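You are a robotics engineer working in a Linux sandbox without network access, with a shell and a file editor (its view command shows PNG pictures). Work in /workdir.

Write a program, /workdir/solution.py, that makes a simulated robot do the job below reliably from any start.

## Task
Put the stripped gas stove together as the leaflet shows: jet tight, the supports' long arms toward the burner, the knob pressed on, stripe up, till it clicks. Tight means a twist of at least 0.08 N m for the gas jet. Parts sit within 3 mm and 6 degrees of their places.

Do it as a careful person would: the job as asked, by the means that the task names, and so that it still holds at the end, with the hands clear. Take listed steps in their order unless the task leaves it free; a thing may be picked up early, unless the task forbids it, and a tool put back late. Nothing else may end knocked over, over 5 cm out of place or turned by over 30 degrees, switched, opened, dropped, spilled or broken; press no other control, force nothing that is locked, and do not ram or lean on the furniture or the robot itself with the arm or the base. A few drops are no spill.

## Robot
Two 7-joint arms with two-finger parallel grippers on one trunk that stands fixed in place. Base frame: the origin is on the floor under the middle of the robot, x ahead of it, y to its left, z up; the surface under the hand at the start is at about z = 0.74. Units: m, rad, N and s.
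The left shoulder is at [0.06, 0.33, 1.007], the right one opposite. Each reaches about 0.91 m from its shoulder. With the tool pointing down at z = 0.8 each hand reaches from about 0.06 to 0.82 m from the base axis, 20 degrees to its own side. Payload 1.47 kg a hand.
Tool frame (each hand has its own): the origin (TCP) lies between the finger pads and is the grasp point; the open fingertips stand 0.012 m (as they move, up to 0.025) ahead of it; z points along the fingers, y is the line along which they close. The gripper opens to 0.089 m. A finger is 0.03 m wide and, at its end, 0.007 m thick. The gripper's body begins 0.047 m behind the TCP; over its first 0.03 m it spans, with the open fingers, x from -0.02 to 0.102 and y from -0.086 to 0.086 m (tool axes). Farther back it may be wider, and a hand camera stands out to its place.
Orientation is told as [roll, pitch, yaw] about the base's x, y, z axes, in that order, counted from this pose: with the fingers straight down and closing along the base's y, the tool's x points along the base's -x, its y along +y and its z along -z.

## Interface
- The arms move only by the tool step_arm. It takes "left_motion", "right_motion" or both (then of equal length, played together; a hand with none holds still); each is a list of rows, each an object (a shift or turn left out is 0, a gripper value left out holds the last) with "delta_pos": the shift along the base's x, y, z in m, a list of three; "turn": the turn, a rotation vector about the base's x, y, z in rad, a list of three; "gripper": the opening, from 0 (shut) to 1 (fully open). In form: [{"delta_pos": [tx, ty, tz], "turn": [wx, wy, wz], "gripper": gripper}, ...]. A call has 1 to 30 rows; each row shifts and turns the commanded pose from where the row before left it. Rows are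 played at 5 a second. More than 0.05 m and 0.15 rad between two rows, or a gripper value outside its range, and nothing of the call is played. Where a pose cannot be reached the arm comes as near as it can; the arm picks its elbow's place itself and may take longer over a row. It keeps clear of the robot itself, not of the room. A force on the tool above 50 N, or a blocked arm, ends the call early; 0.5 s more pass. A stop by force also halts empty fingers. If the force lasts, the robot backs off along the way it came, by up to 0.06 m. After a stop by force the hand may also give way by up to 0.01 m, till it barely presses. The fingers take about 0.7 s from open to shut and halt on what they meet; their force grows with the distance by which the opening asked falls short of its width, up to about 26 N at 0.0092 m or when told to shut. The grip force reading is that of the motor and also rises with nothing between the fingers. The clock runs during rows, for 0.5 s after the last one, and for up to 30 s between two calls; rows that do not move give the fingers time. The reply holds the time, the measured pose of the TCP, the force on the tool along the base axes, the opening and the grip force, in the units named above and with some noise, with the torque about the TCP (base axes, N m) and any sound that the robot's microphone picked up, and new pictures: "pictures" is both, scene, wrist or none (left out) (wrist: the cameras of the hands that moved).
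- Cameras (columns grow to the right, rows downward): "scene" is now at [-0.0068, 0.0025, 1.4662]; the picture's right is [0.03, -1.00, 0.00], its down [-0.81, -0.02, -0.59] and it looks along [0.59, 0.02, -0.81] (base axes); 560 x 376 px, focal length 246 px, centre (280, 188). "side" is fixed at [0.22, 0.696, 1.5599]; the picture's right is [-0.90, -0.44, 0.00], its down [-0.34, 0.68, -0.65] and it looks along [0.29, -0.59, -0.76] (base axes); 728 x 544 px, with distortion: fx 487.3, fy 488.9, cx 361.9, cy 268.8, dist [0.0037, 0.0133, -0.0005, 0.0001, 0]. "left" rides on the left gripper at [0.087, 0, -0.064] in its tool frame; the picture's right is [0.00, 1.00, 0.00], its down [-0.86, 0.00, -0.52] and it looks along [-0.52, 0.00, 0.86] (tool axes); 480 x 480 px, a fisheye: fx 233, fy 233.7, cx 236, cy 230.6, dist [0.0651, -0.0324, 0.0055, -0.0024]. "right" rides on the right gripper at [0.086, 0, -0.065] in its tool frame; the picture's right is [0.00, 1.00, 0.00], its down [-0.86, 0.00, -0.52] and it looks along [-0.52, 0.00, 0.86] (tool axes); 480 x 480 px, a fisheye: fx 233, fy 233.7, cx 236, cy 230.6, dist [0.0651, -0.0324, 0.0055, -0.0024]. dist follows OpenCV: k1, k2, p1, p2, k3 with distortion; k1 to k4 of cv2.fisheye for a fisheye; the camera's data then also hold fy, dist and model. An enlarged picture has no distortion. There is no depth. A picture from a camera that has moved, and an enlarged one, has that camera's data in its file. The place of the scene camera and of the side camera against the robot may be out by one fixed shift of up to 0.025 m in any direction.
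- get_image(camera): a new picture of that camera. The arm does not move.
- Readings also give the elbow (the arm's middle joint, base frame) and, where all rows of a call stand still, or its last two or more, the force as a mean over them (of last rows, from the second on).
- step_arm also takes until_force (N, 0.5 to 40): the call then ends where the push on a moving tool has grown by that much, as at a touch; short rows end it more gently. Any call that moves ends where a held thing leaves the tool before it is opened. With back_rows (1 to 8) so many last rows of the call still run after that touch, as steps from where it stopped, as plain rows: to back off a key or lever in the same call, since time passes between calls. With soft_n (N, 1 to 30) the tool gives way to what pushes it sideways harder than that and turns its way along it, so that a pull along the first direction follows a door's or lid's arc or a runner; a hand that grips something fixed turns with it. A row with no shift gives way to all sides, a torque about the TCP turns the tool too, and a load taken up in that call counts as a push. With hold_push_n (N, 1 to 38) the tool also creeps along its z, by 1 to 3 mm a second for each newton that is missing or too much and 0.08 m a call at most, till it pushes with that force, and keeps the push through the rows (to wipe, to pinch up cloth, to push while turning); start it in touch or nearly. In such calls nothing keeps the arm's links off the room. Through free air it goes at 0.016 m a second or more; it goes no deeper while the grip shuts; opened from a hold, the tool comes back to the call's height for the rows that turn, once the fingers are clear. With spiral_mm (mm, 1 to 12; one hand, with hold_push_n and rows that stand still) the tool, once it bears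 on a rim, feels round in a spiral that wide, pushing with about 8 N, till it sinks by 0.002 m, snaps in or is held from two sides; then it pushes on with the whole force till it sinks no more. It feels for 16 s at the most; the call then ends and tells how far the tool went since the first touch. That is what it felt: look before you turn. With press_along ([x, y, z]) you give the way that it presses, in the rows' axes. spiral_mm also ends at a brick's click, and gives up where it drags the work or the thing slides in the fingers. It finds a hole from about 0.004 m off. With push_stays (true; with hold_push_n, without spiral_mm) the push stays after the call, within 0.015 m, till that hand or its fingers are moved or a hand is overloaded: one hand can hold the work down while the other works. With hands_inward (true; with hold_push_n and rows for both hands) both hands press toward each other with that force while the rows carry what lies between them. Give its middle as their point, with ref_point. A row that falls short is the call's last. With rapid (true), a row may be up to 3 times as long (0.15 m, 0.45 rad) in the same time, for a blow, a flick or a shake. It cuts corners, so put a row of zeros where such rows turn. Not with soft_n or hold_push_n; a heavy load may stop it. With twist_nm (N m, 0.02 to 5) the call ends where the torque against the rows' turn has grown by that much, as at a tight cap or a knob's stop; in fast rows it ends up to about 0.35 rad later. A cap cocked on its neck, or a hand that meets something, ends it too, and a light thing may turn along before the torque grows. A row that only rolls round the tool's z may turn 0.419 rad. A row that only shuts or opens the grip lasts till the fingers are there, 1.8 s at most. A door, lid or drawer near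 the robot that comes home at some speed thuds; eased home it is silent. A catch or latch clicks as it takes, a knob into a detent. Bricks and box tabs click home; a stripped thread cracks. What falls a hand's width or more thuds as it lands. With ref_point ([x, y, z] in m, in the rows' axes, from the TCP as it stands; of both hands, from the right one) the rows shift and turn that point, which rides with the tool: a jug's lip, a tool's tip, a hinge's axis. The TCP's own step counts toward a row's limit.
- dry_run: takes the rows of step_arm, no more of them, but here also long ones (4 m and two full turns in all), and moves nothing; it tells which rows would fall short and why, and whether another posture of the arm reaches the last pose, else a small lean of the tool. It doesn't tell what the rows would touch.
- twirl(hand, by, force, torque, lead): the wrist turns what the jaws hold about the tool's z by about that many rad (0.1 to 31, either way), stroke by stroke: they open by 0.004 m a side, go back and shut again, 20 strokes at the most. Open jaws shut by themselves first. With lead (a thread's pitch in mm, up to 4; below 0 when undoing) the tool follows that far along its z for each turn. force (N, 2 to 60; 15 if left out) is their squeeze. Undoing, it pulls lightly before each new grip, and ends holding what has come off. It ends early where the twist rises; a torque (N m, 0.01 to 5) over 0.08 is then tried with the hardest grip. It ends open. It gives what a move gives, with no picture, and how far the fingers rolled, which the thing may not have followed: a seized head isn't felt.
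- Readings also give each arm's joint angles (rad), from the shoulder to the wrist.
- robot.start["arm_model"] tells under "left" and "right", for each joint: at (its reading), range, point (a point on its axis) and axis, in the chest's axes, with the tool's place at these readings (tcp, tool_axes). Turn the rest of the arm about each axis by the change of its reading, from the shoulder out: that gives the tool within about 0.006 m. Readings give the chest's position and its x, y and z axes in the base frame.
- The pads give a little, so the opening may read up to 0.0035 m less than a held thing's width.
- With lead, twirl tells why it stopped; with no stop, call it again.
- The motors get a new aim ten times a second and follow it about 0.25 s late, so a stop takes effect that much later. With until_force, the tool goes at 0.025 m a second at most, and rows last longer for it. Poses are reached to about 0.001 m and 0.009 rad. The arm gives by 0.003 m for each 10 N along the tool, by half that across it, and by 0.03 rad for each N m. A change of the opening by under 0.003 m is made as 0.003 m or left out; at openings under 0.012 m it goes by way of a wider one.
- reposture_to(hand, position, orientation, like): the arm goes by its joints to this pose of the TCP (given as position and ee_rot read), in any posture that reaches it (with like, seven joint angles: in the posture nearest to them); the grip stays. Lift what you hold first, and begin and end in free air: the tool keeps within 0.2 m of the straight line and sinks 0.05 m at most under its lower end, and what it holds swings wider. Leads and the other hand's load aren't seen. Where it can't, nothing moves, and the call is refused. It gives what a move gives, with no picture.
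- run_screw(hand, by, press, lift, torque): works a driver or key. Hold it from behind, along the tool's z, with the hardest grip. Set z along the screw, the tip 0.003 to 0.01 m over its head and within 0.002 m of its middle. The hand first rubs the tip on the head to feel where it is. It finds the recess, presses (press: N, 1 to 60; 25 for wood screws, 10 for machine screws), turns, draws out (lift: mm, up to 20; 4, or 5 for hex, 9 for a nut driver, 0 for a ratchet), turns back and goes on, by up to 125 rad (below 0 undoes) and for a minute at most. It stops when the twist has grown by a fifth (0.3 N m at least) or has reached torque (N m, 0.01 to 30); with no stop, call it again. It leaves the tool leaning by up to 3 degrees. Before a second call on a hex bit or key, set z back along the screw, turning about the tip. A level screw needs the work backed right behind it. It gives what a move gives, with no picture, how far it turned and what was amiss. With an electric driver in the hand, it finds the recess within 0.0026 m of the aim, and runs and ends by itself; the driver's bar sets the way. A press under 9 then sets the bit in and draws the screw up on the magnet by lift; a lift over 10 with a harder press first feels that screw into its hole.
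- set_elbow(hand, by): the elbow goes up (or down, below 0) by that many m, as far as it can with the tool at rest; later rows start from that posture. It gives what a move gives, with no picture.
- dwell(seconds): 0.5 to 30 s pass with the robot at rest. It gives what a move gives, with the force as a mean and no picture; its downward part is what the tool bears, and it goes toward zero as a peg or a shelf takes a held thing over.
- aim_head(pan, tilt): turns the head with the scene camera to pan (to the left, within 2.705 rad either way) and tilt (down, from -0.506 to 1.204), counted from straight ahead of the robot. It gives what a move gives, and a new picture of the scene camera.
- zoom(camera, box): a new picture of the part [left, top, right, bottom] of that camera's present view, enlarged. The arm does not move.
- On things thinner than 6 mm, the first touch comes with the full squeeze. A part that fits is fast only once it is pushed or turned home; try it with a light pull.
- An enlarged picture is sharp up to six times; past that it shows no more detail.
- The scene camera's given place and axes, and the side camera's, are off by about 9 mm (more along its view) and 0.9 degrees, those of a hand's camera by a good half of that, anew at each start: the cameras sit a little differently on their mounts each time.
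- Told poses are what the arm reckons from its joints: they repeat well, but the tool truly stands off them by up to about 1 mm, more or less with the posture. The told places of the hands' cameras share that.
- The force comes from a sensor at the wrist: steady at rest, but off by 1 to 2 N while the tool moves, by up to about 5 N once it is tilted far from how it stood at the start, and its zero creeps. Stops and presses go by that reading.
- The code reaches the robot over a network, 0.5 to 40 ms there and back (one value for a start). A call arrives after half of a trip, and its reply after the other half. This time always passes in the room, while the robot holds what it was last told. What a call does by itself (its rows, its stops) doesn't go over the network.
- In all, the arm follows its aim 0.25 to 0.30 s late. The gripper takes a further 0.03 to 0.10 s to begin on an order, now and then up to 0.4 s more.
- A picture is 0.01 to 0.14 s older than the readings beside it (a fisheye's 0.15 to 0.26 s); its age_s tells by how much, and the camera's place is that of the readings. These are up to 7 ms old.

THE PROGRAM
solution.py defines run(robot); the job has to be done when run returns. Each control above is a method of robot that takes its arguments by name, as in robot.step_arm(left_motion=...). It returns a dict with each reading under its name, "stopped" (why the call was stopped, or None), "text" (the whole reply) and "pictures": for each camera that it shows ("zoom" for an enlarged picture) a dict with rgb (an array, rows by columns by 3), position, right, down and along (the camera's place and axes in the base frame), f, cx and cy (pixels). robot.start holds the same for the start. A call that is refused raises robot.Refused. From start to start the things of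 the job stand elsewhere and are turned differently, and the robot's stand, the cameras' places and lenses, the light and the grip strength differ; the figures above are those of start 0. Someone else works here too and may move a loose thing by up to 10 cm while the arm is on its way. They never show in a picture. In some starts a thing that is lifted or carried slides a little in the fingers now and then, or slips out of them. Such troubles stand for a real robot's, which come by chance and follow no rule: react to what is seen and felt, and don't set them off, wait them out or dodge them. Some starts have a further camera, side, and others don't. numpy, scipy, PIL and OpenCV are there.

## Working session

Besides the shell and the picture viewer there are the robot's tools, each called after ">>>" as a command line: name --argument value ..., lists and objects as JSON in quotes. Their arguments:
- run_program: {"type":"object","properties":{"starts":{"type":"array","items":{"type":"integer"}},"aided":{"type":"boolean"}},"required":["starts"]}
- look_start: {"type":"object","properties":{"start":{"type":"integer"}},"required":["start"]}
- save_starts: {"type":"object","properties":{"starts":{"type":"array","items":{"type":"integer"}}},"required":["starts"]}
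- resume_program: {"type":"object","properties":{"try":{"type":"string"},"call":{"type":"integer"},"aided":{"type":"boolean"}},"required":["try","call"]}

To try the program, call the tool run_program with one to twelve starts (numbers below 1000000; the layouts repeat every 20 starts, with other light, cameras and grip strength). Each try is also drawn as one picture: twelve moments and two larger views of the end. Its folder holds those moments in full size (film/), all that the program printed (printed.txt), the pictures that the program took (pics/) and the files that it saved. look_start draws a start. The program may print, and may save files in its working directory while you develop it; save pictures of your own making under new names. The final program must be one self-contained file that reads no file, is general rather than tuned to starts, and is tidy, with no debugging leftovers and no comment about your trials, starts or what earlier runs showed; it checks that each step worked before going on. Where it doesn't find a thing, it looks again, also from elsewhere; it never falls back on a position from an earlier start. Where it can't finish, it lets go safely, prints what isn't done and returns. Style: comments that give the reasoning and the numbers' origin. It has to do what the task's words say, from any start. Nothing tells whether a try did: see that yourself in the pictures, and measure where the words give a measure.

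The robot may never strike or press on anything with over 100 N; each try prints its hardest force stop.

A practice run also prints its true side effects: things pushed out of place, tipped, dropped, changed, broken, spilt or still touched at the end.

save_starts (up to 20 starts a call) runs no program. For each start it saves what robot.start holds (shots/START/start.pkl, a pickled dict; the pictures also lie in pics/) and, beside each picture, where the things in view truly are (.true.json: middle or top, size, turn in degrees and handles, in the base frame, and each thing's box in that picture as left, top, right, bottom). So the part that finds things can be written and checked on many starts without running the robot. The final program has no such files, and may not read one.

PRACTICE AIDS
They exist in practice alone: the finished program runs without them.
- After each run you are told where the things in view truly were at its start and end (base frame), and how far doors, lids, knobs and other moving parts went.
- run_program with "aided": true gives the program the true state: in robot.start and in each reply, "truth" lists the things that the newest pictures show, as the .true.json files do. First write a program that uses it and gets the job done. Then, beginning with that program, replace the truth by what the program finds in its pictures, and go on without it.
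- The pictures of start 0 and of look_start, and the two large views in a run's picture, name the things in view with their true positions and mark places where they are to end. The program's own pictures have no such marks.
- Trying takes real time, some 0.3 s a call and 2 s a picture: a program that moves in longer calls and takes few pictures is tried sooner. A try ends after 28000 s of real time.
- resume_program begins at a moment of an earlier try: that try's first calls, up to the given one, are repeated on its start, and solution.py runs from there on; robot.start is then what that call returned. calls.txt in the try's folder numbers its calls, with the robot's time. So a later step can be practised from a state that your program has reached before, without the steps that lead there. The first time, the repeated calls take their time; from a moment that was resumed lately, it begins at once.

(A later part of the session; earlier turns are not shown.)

View /workdir/runs/027_start211/film.png

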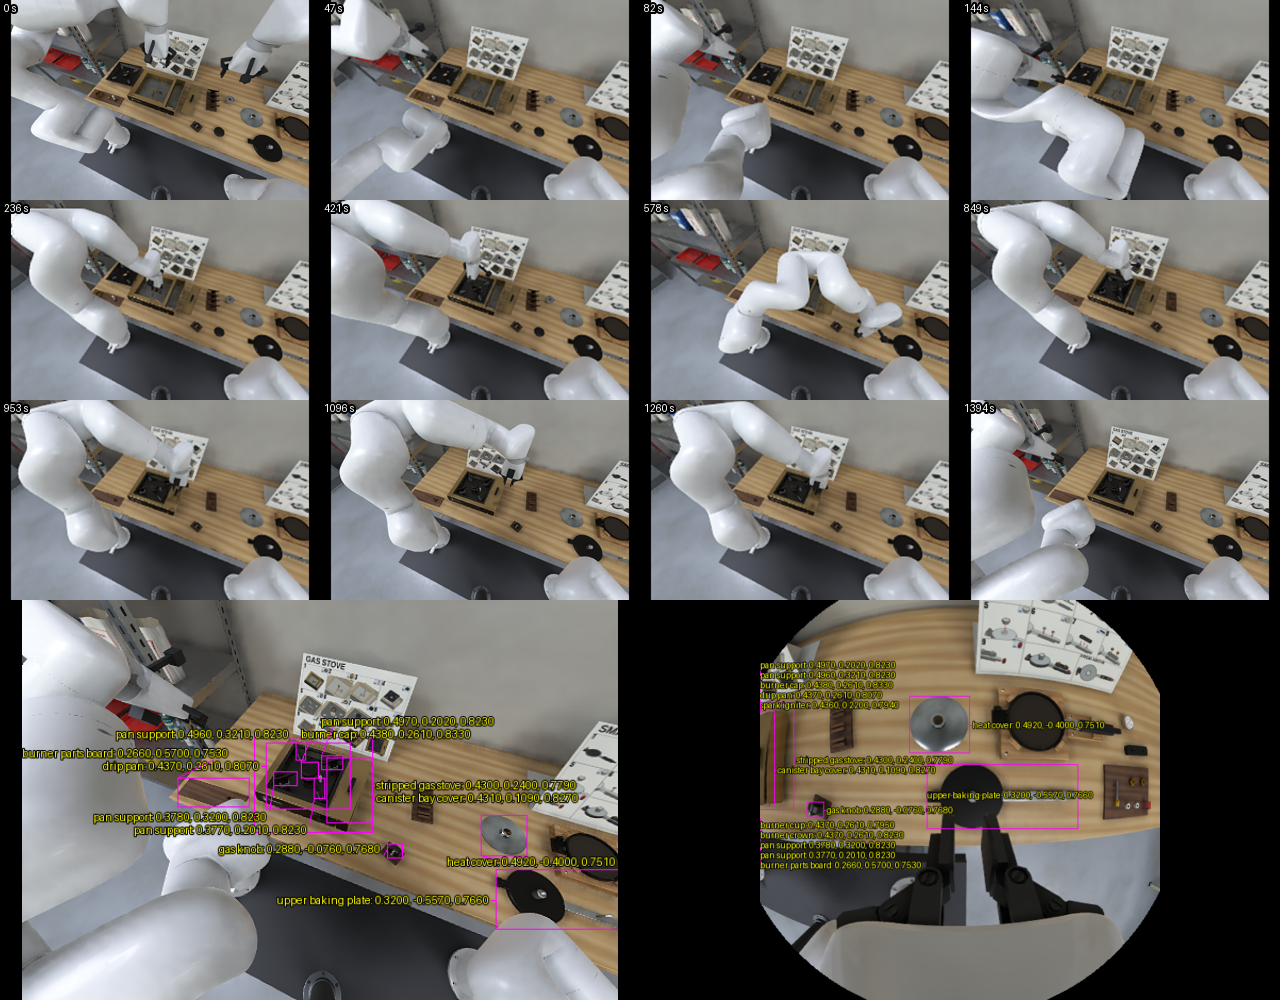

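```bash
cd /workdir && cut -c1-200 runs/027_start211/log.txt | grep -v "travel\|^\[.*reposture\|     now \(burner\|pan\|gas\|spark\|drip\|supp\|knob\)\|press False\|step_arm" | awk '/===== support/{f=1} f' | head -130
```

```text
[383 604] ===== support
[383 604]   vantage drip pan [ 0.  0. 50.]
[389 618]  fit 052_PAN 0.88 (436.7 261.6 793.4 | -0.1 0.0 -89.9) d [ 0.34 -0.35  0.26] T [0.437, 0.261, 0.807] y-90.0 t0 z0.793
[390 619]   grip 17.8 -> 18.1 F [0.4 0.1 1.3]
[400 635]  fit 053_SUPPORT 0.91 (456.0 -145.6 748.2 | -0.0 0.0 -82.7) d [-0.23 -0.1   0.23] T [0.455, -0.138, 0.775] y-83.0 t0 z0.748
[404 640]  fit 054_SUPPORT 0.90 (456.3 -145.6 748.3 | -0.0 0.0 -82.8) d [0.27 0.01 0.12] T [0.455, -0.138, 0.775] y-83.0 t0 z0.748
[405 641]   grip 0.0 -> 4.0 F [-0.1 -0.1  1.1]
[415 667]   press True (4,) short [0.72 0.06 5.71] F [0.1 0.1 1.4] M [0.   0.03 0.  ]
[415 667]   seated support (-0.3 -0.5 0.7 | 0.1 -0.2 0.2)
[416 668]   grip 17.8 -> 18.1 F [0.2 0.3 1. ]
[426 677]  fit 055_SUPPORT 0.78 (373.6 324.6 795.5 | 0.0 0.1 135.1) d [ 0.04 -0.01  0.07] T [0.378, 0.32, 0.823] y135.0 t0 z0.796
[426 677]  fit 056_SUPPORT 0.83 (373.6 324.9 795.8 | -0.0 -0.1 135.4) d [0.01 0.33 0.27] T [0.378, 0.32, 0.823] y135.0 t0 z0.796
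[426 677]   result support (-1.6 -0.0 0.1 | 0.0 0.0 0.1)
[426 677] ===== support
[426 677]   vantage drip pan [ 0.  0. 50.]
[431 685]  fit 057_PAN 0.98 (437.2 261.6 793.3 | -0.1 0.0 -90.0) d [ 0.09  0.02 -0.13] T [0.437, 0.261, 0.807] y-90.0 t0 z0.793
[432 686]   grip 17.8 -> 18.1 F [0.3 0.  0.9]
[441 698]  fit 058_SUPPORT 0.85 (495.9 -140.2 747.8 | -0.0 0.0 -82.6) d [ 0.08  0.19 -0.26] T [0.495, -0.133, 0.775] y-83.0 t0 z0.748
[445 703]  fit 059_SUPPORT 0.91 (495.8 -140.2 748.1 | 0.0 0.0 -82.3) d [-0.1   0.02  0.31] T [0.495, -0.133, 0.775] y-83.0 t0 z0.748
[446 704]   grip 0.0 -> 4.0 F [0.3 0.  1.2]
[456 727]   press True (4,) short [-0.04  0.46  5.61] F [0.5 0.  1.5] M [0.01 0.01 0.01]
[456 727]   seated support (0.2 0.2 0.6 | -0.1 0.1 -0.2)
[457 728]   grip 17.8 -> 18.1 F [0.  0.  1.2]
[467 736]  fit 060_SUPPORT 0.75 (501.4 326.1 795.9 | -0.0 0.1 44.6) d [0.01 0.3  0.7 ] T [0.496, 0.321, 0.823] y45.0 t0 z0.796
[467 736]  fit 061_SUPPORT 0.82 (502.5 326.2 796.6 | -0.4 -0.6 44.6) d [1.07 0.13 0.74] T [0.496, 0.321, 0.823] y45.0 t0 z0.796
[467 736]   result support (0.2 0.2 0.7 | 0.0 -0.0 -0.4)
[467 736] ===== support
[467 736]   vantage drip pan [40. 40. 50.]
[477 755]  fit 062_PAN 0.89 (437.2 261.3 792.7 | -0.1 -0.0 -90.0) d [-0.01  0.09 -0.6 ] T [0.437, 0.261, 0.807] y-90.0 t0 z0.793
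[478 756]   grip 17.8 -> 18.5 F [ 0.3  0.1 -0.2]
[486 765]  fit 063_SUPPORT 0.77 (535.1 -134.5 748.5 | 0.0 0.0 -82.6) d [ 0.06 -0.11  0.46] T [0.535, -0.128, 0.775] y-83.0 t0 z0.748
[490 769]  fit 064_SUPPORT 0.75 (535.3 -135.0 748.2 | 0.0 0.0 -82.4) d [ 0.2  -0.56 -0.22] T [0.535, -0.128, 0.775] y-83.0 t0 z0.748
[491 770]   grip 0.0 -> 4.0 F [ 0.4  0.  -0.3]
[500 790]   press True (4,) short [-0.05  0.05  6.64] F [0.8 0.8 0. ] M [-0.07  0.07 -0.01]
[500 790]   seated support (0.1 0.0 1.6 | 0.1 -0.1 -0.0)
[501 791]   grip 17.8 -> 18.1 F [ 0.5  0.5 -0.3]
[510 798]  fit 065_SUPPORT 0.64 (372.6 196.1 795.3 | -0.1 -0.0 -134.9) d [0.18 0.22 0.53] T [0.377, 0.201, 0.823] y-135.0 t0 z0.796
[510 798]  fit 066_SUPPORT 0.69 (372.8 196.7 796.0 | 0.3 0.1 -134.8) d [0.24 0.61 0.78] T [0.377, 0.201, 0.823] y-135.0 t0 z0.796
[510 798]   result support (1.0 0.4 0.5 | 0.0 -0.0 0.1)
[510 798] ===== support
[510 798]   vantage drip pan [-40.  40.  50.]
[520 815]  fit 067_PAN 0.88 (437.0 261.1 793.1 | -0.1 -0.0 -90.1) d [ 0.16 -0.18  0.48] T [0.437, 0.261, 0.807] y-90.0 t0 z0.793
[521 816]   grip 17.8 -> 18.1 F [0.4 0.1 1.1]
[529 824]  fit 068_SUPPORT 0.82 (575.1 -130.1 747.9 | -0.0 0.0 -82.7) d [-0.06  0.17 -0.16] T [0.574, -0.123, 0.775] y-83.0 t0 z0.748
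[533 829]  fit 069_SUPPORT 0.97 (574.9 -130.1 748.2 | -0.0 0.0 -82.9) d [-0.22 -0.04  0.31] T [0.574, -0.123, 0.775] y-83.0 t0 z0.748
[534 830]   grip 0.0 -> 4.0 F [0.6 0.3 0.8]
[543 849]   press True (4,) short [ 0.97 -0.61  5.78] F [0.5 0.2 1.4] M [-0.01  0.07  0.  ]
[543 849]   seated support (1.1 0.3 0.8 | 0.1 0.0 0.1)
[544 850]   grip 17.8 -> 18.1 F [0.7 0.  1.2]
[553 857]  fit 070_SUPPORT 0.69 (501.9 196.1 795.5 | -0.0 0.0 -45.0) d [-0.37 -0.15  0.36] T [0.497, 0.202, 0.823] y-45.0 t0 z0.796
[553 857]  fit 071_SUPPORT 0.70 (501.8 196.3 795.8 | 0.1 0.3 -45.1) d [-0.09  0.23  0.35] T [0.497, 0.202, 0.823] y-45.0 t0 z0.796
[553 857]   result support (1.1 0.0 0.4 | 0.0 0.0 0.0)
[553 857] ===== cover
[553 857]   vantage stove [0. 0. 0.]
[558 862]  fit 072_STOVE 0.90 (431.3 260.9 739.9 | -0.0 0.0 -89.9) d [0.06 0.06 0.17] T [0.43, 0.24, 0.779] y-90.0 t0 z0.74
[559 863]   grip 27.7 -> 27.9 F [0.6 0.1 1. ]
[569 869]  fit 073_COVER 0.86 (480.5 -4.0 740.2 | -0.0 -0.0 85.0) d [ 0.17 -0.19  0.22] T [0.48, -0.004, 0.753] y-95.0 t0 z0.74
[574 874]  fit 074_COVER 0.83 (479.2 -3.7 740.0 | -0.0 -0.0 85.0) d [-1.38  0.26 -0.26] T [0.48, -0.004, 0.753] y-95.0 t0 z0.74
[575 876]   grip 0.0 -> 14.1 F [0.3 0.5 2.5]
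[583 891]   press True (4,) short [ 0.16 -0.52  9.29] F [0.8 0.3 1.3] M [-0.05 -0.14  0.06]
[584 892]   press True (7,) short [ 0.16 -0.52  9.29] F [1.  0.2 1.6] M [-0.04  0.26  0.  ]
[584 892]   seated cover (0.6 0.0 4.3 | -0.2 0.2 180.0)
[585 893]   grip 27.7 -> 27.3 F [0.5 0.  1. ]
[596 900]  fit 075_COVER 0.64 (427.4 106.2 810.2 | 0.0 0.0 90.6) d [ 0.22 -0.18  0.28] T [0.431, 0.107, 0.827] y-90.0 t2 z0.81
[596 900]  fit 076_COVER 0.70 (428.5 106.2 812.0 | -0.7 -0.1 90.9) d [ 1.17 -0.02  1.78] T [0.431, 0.107, 0.827] y-90.0 t2 z0.81
[596 900]   vantage stove [0. 0. 0.]
[600 903]  fit 077_STOVE 0.00 (422.8 259.4 739.9 | -0.0 0.0 -91.7) d [0. 0. 0.] T [0.43, 0.24, 0.779] y-90.0 t0 z0.74
[600 903] !!! TROUBLE Lost('the stove has moved') [('left', array([432. , 162.9, 951.9]), 0.0273), ('right', array([ 300.2, -450.3, 1080.1]), 0.0181)]
[605 905]      now stripped gas stove[0.43, 0.24, 0.779] y-90.0 t0 z[0.74, 0.818]
[605 905]      now canister bay cover[0.431, 0.107, 0.827] y-90.0 t2 z[0.81, 0.844]
[605 905]      now leaflet[0.758, 0.231, 0.873] y-91.0 t0 z[0.74, 1.005]
[610 909]  fit 078_PAN 0.83 (437.0 261.0 793.6 | -0.1 -0.0 -90.0) d [-0.28  0.22  0.34] T [0.437, 0.261, 0.807] y-90.0 t0 z0.793
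[625 925]  examine 079_COVER 0.88 (432.3 106.6 815.6 | 0.1 2.0 89.8) 24s [([0.431, 0.107, 0.827], 2)]
[625 925] found cover (432.3 106.6 815.6 | 0.1 2.0 89.8) 0.949685534591195
[625 925] ===== cover
[625 925]   vantage stove [0. 0. 0.]
[630 953]  fit 080_STOVE 0.00 (434.0 259.9 740.3 | -0.0 0.0 -91.7) d [0. 0. 0.] T [0.43, 0.24, 0.779] y-90.0 t0 z0.74
[630 953] !!! TROUBLE Lost('the stove has moved') [('left', array([436. , 107.8, 878. ]), 0.0273), ('right', array([ 300.2, -450.5, 1080.1]), 0.0181)]
[632 955]   grip 39.3 -> 39.3 F [0.4 0.2 1.1]
[637 958]      now stripped gas stove[0.43, 0.24, 0.779] y-90.0 t0 z[0.74, 0.818]
[637 958]      now canister bay cover[0.431, 0.107, 0.827] y-90.0 t2 z[0.81, 0.844]
[642 962]  fit 081_PAN 0.91 (437.2 260.5 793.8 | -0.1 -0.0 -90.0) d [-0.2  -0.09  0.18] T [0.437, 0.261, 0.807] y-90.0 t0 z0.793
[656 976]  examine 082_COVER 0.85 (432.2 106.6 815.0 | -0.2 2.1 89.9) 21s [([0.431, 0.107, 0.827], 2)]
[656 976] found cover (432.2 106.6 815.0 | -0.2 2.1 89.9) 0.949685534591195
[656 976] ===== cover
[656 976]   vantage stove [0. 0. 0.]
[661 1002]  fit 083_STOVE 0.00 (432.9 257.6 740.5 | -0.0 -0.0 -90.8) d [0. 0. 0.] T [0.43, 0.24, 0.779] y-90.0 t0 z0.74
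[661 1002] !!! TROUBLE Lost('the stove has moved') [('left', array([437. , 107.5, 877.3]), 0.0393), ('right', array([ 300.2, -450.4, 1080.1]), 0.0181)]
[663 1004]   grip 51.3 -> 51.2 F [ 0.4 -0.2  1. ]
[668 1006]      now stripped gas stove[0.43, 0.24, 0.779] y-90.0 t0 z[0.74, 0.818]
[668 1006]      now canister bay cover[0.431, 0.107, 0.827] y-90.0 t2 z[0.81, 0.844]
[673 1010]  fit 084_PAN 0.90 (437.3 261.0 793.8 | -0.1 -0.0 -90.0) d [0.13 0.05 0.02] T [0.437, 0.261, 0.807] y-90.0 t0 z0.793
[687 1025]  examine 085_COVER 0.90 (432.6 106.8 815.6 | 0.6 1.1 90.0) 25s [([0.431, 0.107, 0.827], 2)]
[687 1025] found cover (432.6 106.8 815.6 | 0.6 1.1 90.0) 0.949685534591195
[687 1025] ===== cover
[687 1025]   vantage stove [0. 0. 0.]
[692 1054]  fit 086_STOVE 0.56 (447.8 260.3 740.2 | 0.0 -0.0 -91.4) d [ 0.15 -0.   -0.25] T [0.43, 0.24, 0.779] y-90.0 t0 z0.74
[693 1055]   grip 27.7 -> 27.3 F [0.6 0.2 0.8]
[703 1061]  fit 087_COVER 0.83 (430.5 107.0 814.0 | 1.4 1.9 90.2) d [-0.08  0.19 -0.29] T [0.431, 0.107, 0.827] y-90.0 t2 z0.81
[707 1068]   grip 0.0 -> 14.1 F [0.4 0.2 0.9]
[714 1081]   press True (4,) short [ 0.66  0.67 11.15] F [ 0.1 -0.9  0.3] M [-0.05  0.06  0.15]
[715 1083]   press True (7,) short [ 0.56 -0.23  8.55] F [ 0.5 -0.3  1.3] M [-0.01 -0.11  0.02]
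[715 1083]   seated cover (0.4 0.9 3.5 | 0.4 0.9 -179.7)
[716 1084]   grip 27.7 -> 27.3 F [ 0.5 -0.1  1. ]
[727 1091]  fit 088_COVER 0.68 (442.2 107.0 810.6 | -0.0 -0.0 89.0) d [ 0.19 -0.08  0.37] T [0.445, 0.107, 0.827] y-91.0 t2 z0.81
[727 1091]  fit 089_COVER 0.82 (443.7 107.0 813.0 | -0.7 -1.6 89.1) d [ 1.52 -0.08  2.36] T [0.445, 0.107, 0.827] y-91.0 t2 z0.81
[727 1091]   vantage stove [0. 0. 0.]
[731 1094]  fit 090_STOVE 0.00 (453.1 260.8 740.2 | 0.0 -0.0 -89.6) d [0. 0. 0.] T [0.43, 0.24, 0.779] y-90.0 t0 z0.74
[731 1094] !!! TROUBLE Lost('the stove has moved') [('left', array([443.7,  51.7, 951.5]), 0.0273), ('right', array([ 300.2, -450.4, 1080.1]), 0.0181)]
[736 1096]      now stripped gas stove[0.43, 0.24, 0.779] y-90.0 t0 z[0.74, 0.818]
[736 1096]      now canister bay cover[0.445, 0.107, 0.827] y-91.0 t2 z[0.81, 0.845]
[741 1100]  fit 091_PAN 0.63 (437.0 260.8 793.6 | -0.0 -0.0 -90.0) d [-0.11 -0.07  0.04] T [0.437, 0.261, 0.807] y-90.0 t0 z0.793
[754 1113]  examine 092_COVER 0.88 (445.6 106.4 815.6 | -1.8 -0.8 89.2) 27s [([0.445, 0.107, 0.827], 2)]
[754 1113] found cover (445.6 106.4 815.6 | -1.8 -0.8 89.2) 0.949685534591195
[754 1113] ===== cover
[754 1113]   vantage stove [0. 0. 0.]
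[760 1146]  fit 093_STOVE 0.00 (426.9 256.1 740.3 | 0.0 -0.0 -90.8) d [0. 0. 0.] T [0.43, 0.24, 0.779] y-90.0 t0 z0.74
[760 1146] !!! TROUBLE Lost('the stove has moved') [('left', array([436.1, 107.6, 877.6]), 0.0273), ('right', array([ 300.1, -450.5, 1080.1]), 0.0181)]
[762 1148]   grip 39.3 -> 39.3 F [0.4 0.2 1.2]
[767 1150]      now stripped gas stove[0.43, 0.24, 0.779] y-90.0 t0 z[0.74, 0.818]
[767 1150]      now canister bay cover[0.445, 0.107, 0.827] y-91.0 t2 z[0.81, 0.845]
[772 1154]  fit 094_PAN 0.92 (436.9 260.9 793.8 | -0.0 -0.0 -90.0) d [-0.07  0.07  0.18] T [0.437, 0.261, 0.807] y-90.0 t0 z0.793
[786 1168]  examine 095_COVER 0.89 (445.5 106.2 815.2 | -2.0 -0.6 89.1) 20s [([0.445, 0.107, 0.827], 2)]
[786 1168] found cover (445.5 106.2 815.2 | -2.0 -0.6 89.1) 0.949685534591195
[786 1168] ===== cover
[786 1168]   vantage stove [0. 0. 0.]
[791 1193]  fit 096_STOVE 0.00 (432.6 258.8 740.5 | 0.0 -0.0 -90.8) d [0. 0. 0.] T [0.43, 0.24, 0.779] y-90.0 t0 z0.74
[791 1193] !!! TROUBLE Lost('the stove has moved') [('left', array([436.5, 107.2, 878.1]), 0.0393), ('right', array([ 300.2, -450.4, 1080.1]), 0.0181)]
[793 1195]   grip 51.3 -> 51.2 F [0.  0.5 1. ]
[798 1197]      now stripped gas stove[0.43, 0.24, 0.779] y-90.0 t0 z[0.74, 0.818]
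```

```bash
cd /workdir && cat dev/mont.py; ls runs/027_start211/o_072* runs/027_start211/o_077* runs/027_start211/o_080*; python3 - <<'E'
import cv2,numpy as np,glob
fs=sorted(glob.glob('runs/027_start211/o_072*')+glob.glob('runs/027_start211/o_076*_0.jpg')+glob.glob('runs/027_start211/o_086*_0.jpg'))
ims=[cv2.resize(cv2.imread(f),(640,640)) for f in fs]
while len(ims)%2: ims.append(ims[0]*0)
cv2.imwrite('view/m.png',np.vstack([np.hstack(ims[i:i+2]) for i in range(0,len(ims),2)]))
print(fs)
E
```

```text
import sys,cv2,numpy as np,os
# usage: mont.py out cols scale rot files...
out,cols,sc,rot=sys.argv[1],int(sys.argv[2]),float(sys.argv[3]),int(sys.argv[4])
fs=sys.argv[5:]
ims=[]
for f in fs:
    i=cv2.imread(f)
    if rot: i=np.ascontiguousarray(i[::-1,::-1])
    if sc!=1: i=cv2.resize(i,None,fx=sc,fy=sc,interpolation=cv2.INTER_AREA if sc<1 else cv2.INTER_CUBIC)
    cv2.putText(i,os.path.basename(f)[:-4],(4,14),0,0.5,(0,0,255),1)
    ims.append(i)
h=max(i.shape[0] for i in ims); w=max(i.shape[1] for i in ims)
ims=[cv2.copyMakeBorder(i,0,h-i.shape[0],0,w-i.shape[1],0) for i in ims]
while len(ims)%cols: ims.append(ims[0]*0)
cv2.imwrite(out,np.vstack([np.hstack(ims[r:r+cols]) for r in range(0,len(ims),cols)]))
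runs/027_start211/o_072_STOVE_0.jpg
runs/027_start211/o_072_STOVE_1.jpg
runs/027_start211/o_077_STOVE_0.jpg
runs/027_start211/o_077_STOVE_1.jpg
runs/027_start211/o_080_STOVE_0.jpg
runs/027_start211/o_080_STOVE_1.jpg
['runs/027_start211/o_072_STOVE_0.jpg', 'runs/027_start211/o_072_STOVE_1.jpg', 'runs/027_start211/o_076_COVER_0.jpg', 'runs/027_start211/o_086_STOVE_0.jpg']
```

View /workdir/view/m.png

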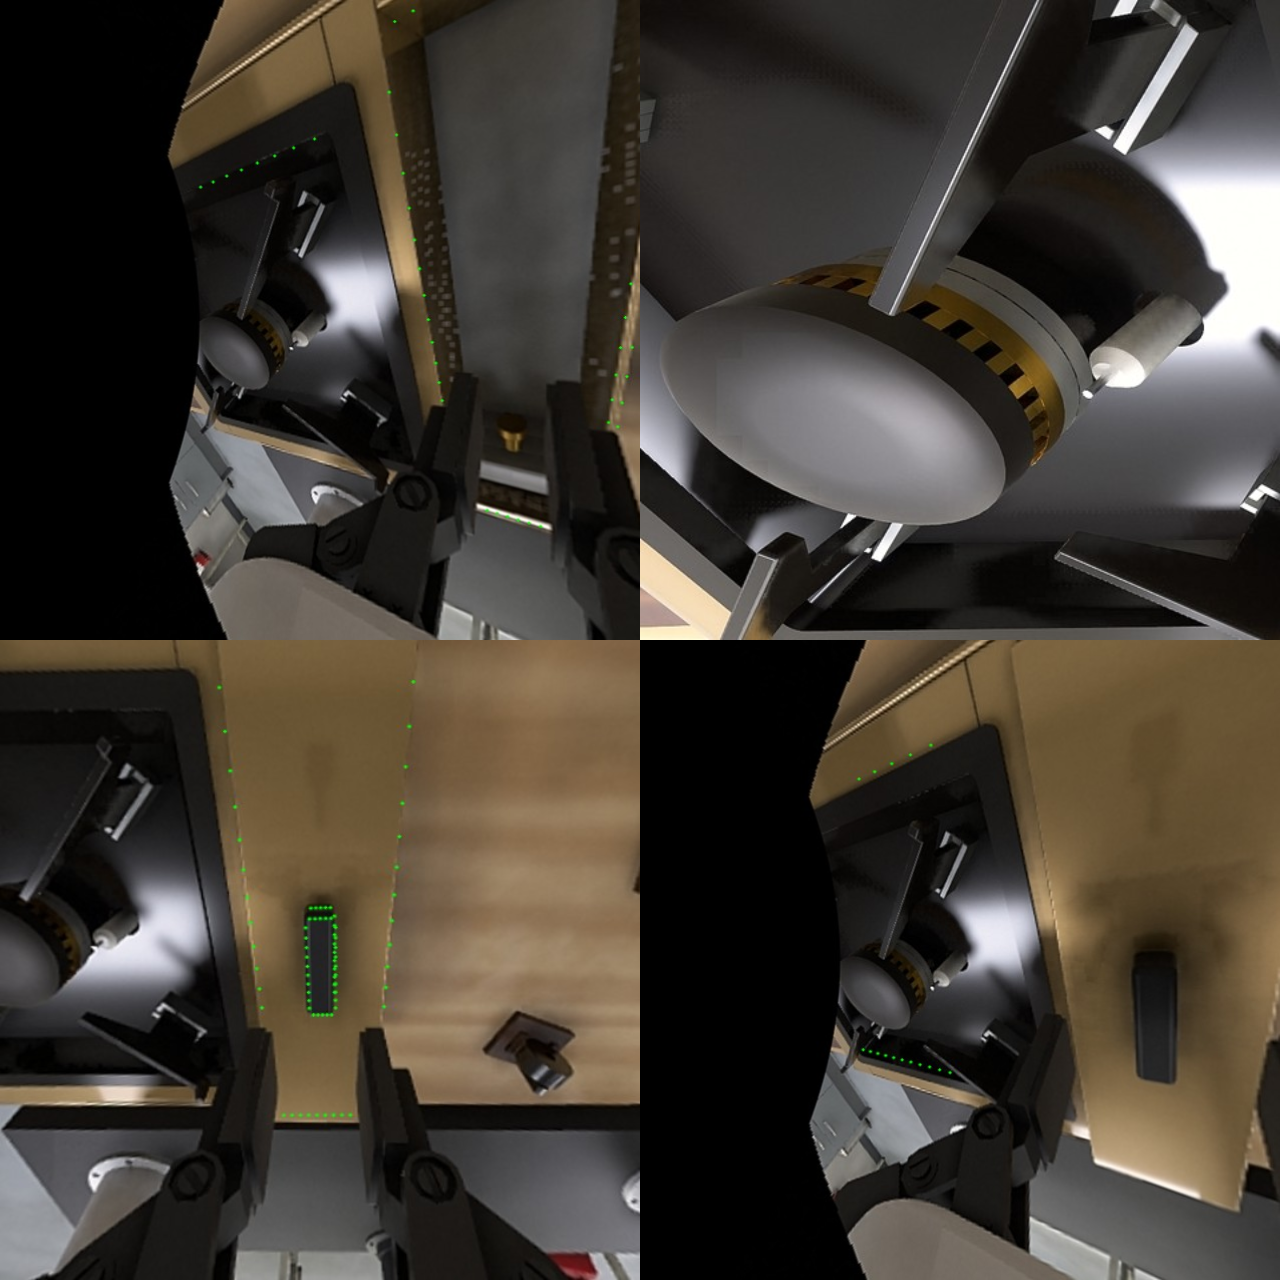

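```bash
cd /workdir/runs/027_start211 && ls -l --time-style=+%T state_* start.pkl log.txt | awk '{print $6,$7}' | sort | head -30; ls pics | grep -c png; cat /workdir/dev/t22.py; cat /workdir/dev/t20.py; cat /workdir/dev/k5.py
```

```text
17:39:39 start.pkl
17:41:05 state_087.pkl
17:41:52 state_135.pkl
17:44:09 state_176.pkl
17:44:50 state_214.pkl
17:45:44 state_258.pkl
17:46:43 state_302.pkl
17:47:35 state_345.pkl
17:48:22 state_383.pkl
17:49:36 state_426.pkl
17:50:39 state_467.pkl
17:51:41 state_510.pkl
17:52:36 state_553.pkl
17:54:20 state_625.pkl
17:55:23 state_656.pkl
17:56:24 state_687.pkl
17:58:15 state_754.pkl
17:59:21 state_786.pkl
18:00:23 state_816.pkl
18:02:15 state_885.pkl
18:03:37 log.txt
237
"offline: recognise on saved examinations"
import sys
exec(open('/workdir/dev/off.py').read())
for f in('c_arm','d_bench'): exec(open('/workdir/src/%s.py'%f).read())
def mkblocks(L):
    bl=[]
    for bp,h,co in L:
        b=Block((0,1),(0,1),(0,1)); b.pose,b.half,b.corner=bp,h,co; bl.append(b)
    return bl
def fix(bl):
    out=[]
    for b in bl:
        h=np.round(b.half*1e3,1).tolist()
        if h==[167.5,131,12]: b.half=b.half-[0,0,0.002]; b.pose=moved(b.pose,-Z*0.002)
        if h==[35,78,4]: out+=[x.at(moved(b.pose,-Z*0.004)) for x in RACK.blocks]
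        elif h!=[22,70,11]: out.append(b)
    return out
def one(f):
    d=loadfit(f)
    for v in d['views']: v.cover=fix(v.cover)
    pass; k=globals()[d['kind']]; t=Thing('t',k); t.pose=d['pose']; t0=time.time()
    DEBUG.clear(); sc,p=recognise(t,d['views'],fix(mkblocks(d['spread']))); s=''
    if p is not None and d['truth']:
        m=apply(p,k.shape.middle); u=min(d['truth'],key=lambda u:np.linalg.norm(u['centre']-m)); ax=-p[:3,1] if k is KNOB else p[:3,2]
        s='err %s tilt %.0f/%s'%(((m-u['centre'])*1e3).round(),math.degrees(angle_between(ax,Z)),u['tilt'])
    alt=' '.join('%.0f/%.2f@%.0f'%(*e[:2],apart(k,e[2],p)*1e3) for e in sorted([e for e in DEBUG[-1] if p is not None and (e[2] is p or apart(k,e[2],p)>0.004)],key=lambda e:-e[0])[:3])
    print(d['views'][0].name,'%.2f'%sc,s,'|',alt,'%.0fs'%(time.time()-t0),flush=True)
    pickle.dump((sc,p),open(f.replace('/x_','/r_'),'wb'))
    ims=[]
    for v in d['views'][:NV]:
        im=overlay(v,[(k.shape,p)] if p is not None else [],2)
        if p is not None:
            c=v.project(apply(p,k.shape.middle))*2; r=1.25*k.shape.radius/v.pixel(p[:3,3])*2
            im=cv2.getRectSubPix(im,(int(2*r),int(2*r)),tuple(map(float,c)))
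        im=cv2.resize(im,(480,480)); cv2.putText(im,v.name,(4,24),0,0.9,(0,0,255),2); ims.append(im)
    return ims
NV=int(os.environ.get('NV',1))
if __name__=='__main__':
    fs=[f for a in sys.argv[1:] for f in sorted(glob.glob(a))]
    with multiprocessing.get_context('fork').Pool(2) as P: ims=sum(P.map(one,fs,1),[])
    sheet(ims,cols=int(os.environ.get('COLS',5)),sc=0.5)
"offline: plans on all layouts, and steadying"
import sys
exec(open('/workdir/dev/off.py').read())
for f in('c_arm','d_bench','e_hands','f_job'): exec(open('/workdir/src/%s.py'%f).read())
class Fake: pass
LEAF={0:(.75,.13,-94),1:(.65,.24,-93),2:(.71,.13,-96),3:(.74,.25,-92),5:(.74,.18,-90),6:(.75,.27,-91),7:(.68,.24,-94),8:(.69,.17,-90),9:(.81,.25,-84),4:(.88,.18,-90)}
def setq(a,tool):
    a.pose=a.aim=tool; a.joints=a.chain.solve([tool])[0][0]
def world(s):
    r=Fake(); r.start=pickle.load(open(f'/workdir/shots/{s}/start.pkl','rb')); B=Job(r)
    for a in B.arms.values(): setq(a,parked(a.side))
    for n,p in alltruth(s):
        if n=='leaflet': continue
        if n=='pan support': t=B.add('support',SUPPORT); B.supports.append(t)
        else: t=[t for t in B.things if t.kind is NAMES[n]][0]
        t.pose=p
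    if s in LEAF: x,y,a=LEAF[s]; B.things[1].pose=flat(x,y,TABLE,math.radians(a))
    st=B.stove
    if B.rack.pose is None: B.rack.pose=flat(*np.mean([t.pose[:2,3] for t in B.supports],0),TABLE,yaw_of(B.supports[0].pose))
    B.seats={'jet':Seat(st,shift(z=.030),9),'igniter':Seat(st,shift(.041,0,.022),19),'pan':Seat(st,shift(z=.053),34),'cup':Seat(st,shift(z=.030),39),'crown':Seat(st,shift(z=.0745),7),'cap':Seat(st,shift(z=.0845),6),
      'cover':Seat(st,shift(.1532,0,.070),8),'knob':Seat(st,shift(.1468,-.1335,.0413),10,out=-Y)}
    return B
def pname(p): return '--' if p.arm is None else '%s%s%d/%d'%(p.arm.side[0],'*'*(p.hold.cost>0),round(math.degrees(angle_between(p.grasp[:3,2],-Z))),p.cost)
if __name__=='__main__':
  for s in map(int,sys.argv[1:]):
    B=world(s); out=[]; t0=time.time()
    def do(t,seat):
        p=B.plan(t,t.pose,seat); t.pose=seat.pose(); out.append(pname(p)); return p
    for n in('jet','igniter','pan','cup','crown','cap'): do(getattr(B,n),B.seats[n])
    sup=list(B.supports); seats=sorted([Seat(B.pan,sl,13) for sl in SLOTS],key=lambda z:gap(z.pose(),B.rack.pose)[0]); out.append('|')
    while seats:
        z=seats.pop(); t,way=B.way_to(z,sup,seats); sup.remove(t)
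        for k,w in enumerate(way): do(t,w); out[-1]=('>' if k else '')+out[-1]
    out.append('|'); do(B.cover,B.seats['cover']); p=do(B.knob,B.seats['knob'])
    setq(p.arm,B.knob.pose@p.grasp); p.arm.opening=p.hold.width; h=B.other(p.arm)
    h.grip=lambda o:None; h.press=lambda *a:True; h.lean=lambda *a:0
    B.travel=lambda a,g:out.append('steady %s %d'%(apply(inverse(B.stove.pose),g[:3,3]).round(3)*1e3,math.degrees(angle_between(g[:3,2],-Z)))) or B.route(a,g)
    try: B.steady(h)
    except Stuck as e: out.append(str(e))
    print(s,' '.join(out),'%.0fs'%(time.time()-t0),flush=True)
# ---- dev: drop parts about, and keep the examining views
def _run(robot):
    rng=np.random.default_rng(int(abs(robot.start['left_position'][0])*1e5)+SEED)
    J=Job(robot); J.look_around()
    STAGE,ORDER=CFG[round(robot.start['left_position'][0],3)]
    if STAGE:
        for name,step in J.steps()[1:1+STAGE]: step()
    names=ORDER
    sup=list(J.supports)
    for n in names:
        t=sup.pop(rng.integers(len(sup))) if n=='support' else getattr(J,n)
        try:
            c=J.stove.pose[:3,3]; s=rng.choice([0,0.15,0.3,0.5,0.7,0.9]) if n in('support','cap','crown') and not STAGE else rng.uniform(0.5,1.1) if n in ('support','cover','pan') else rng.uniform(0,0.5)
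            to=t.pose[:3,3]*(1-s)+c*s+rng.normal(0,0.02,3)*(s>0); to[0]=max(to[0],0.42); to[2]=0.87
            seat=Seat(J.stove,inverse(J.stove.pose)@frame(t.pose[:3,:3],(to[0],to[1],0.87)),0)
            plan=J.plan(t,t.pose,seat); arm=plan.arm
            if arm is None: continue
            log('=====',n,s); J.take(t,plan)
            goal=seat.pose()@plan.way@plan.grasp
            tilt=rng.uniform(0,MAXTILT.get(n,1.1)); 
            for k in range(40):
                ax=unit(np.r_[rng.normal(size=2),0]); g=frame((turn(ax*tilt)@goal)[:3,:3],goal[:3,3]+Z*(-0.05+0.003*k))
                if arm.costs([g],arm.balls(),J.around(arm))[0]<3: goal=g; break
            J.travel(arm,goal); arm.unload(); arm.grip(OPEN); arm.rest()
            x,y=t.middle()[:2]
            T=[u for u in alltruth(robot,J) if TN.get(u['name'])==kname(t.kind.shape)]
            if T:
                u=min(T,key=lambda u:np.hypot(u['centre'][0]-x,u['centre'][1]-y)+(n=='support')*(u['tilt']<3)); log('dropped',n,'at',x,y,'tilt %.0f'%math.degrees(tilt),tshort(u))
                if np.hypot(u['centre'][0]-x,u['centre'][1]-y)>0.08: x,y=np.array(u['centre'][:2])+rng.uniform(-0.05,0.05,2)
            score,pose=J.examine(t,x,y)
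            t.pose,t.standing=pose,False
            if pose is None and T: t.pose=flat(*u['centre'][:2],u['foot_top_z'][0],math.radians(u['yaw']))
        except Stuck as e:
            log('!!!',e); J.clear_hands()
```

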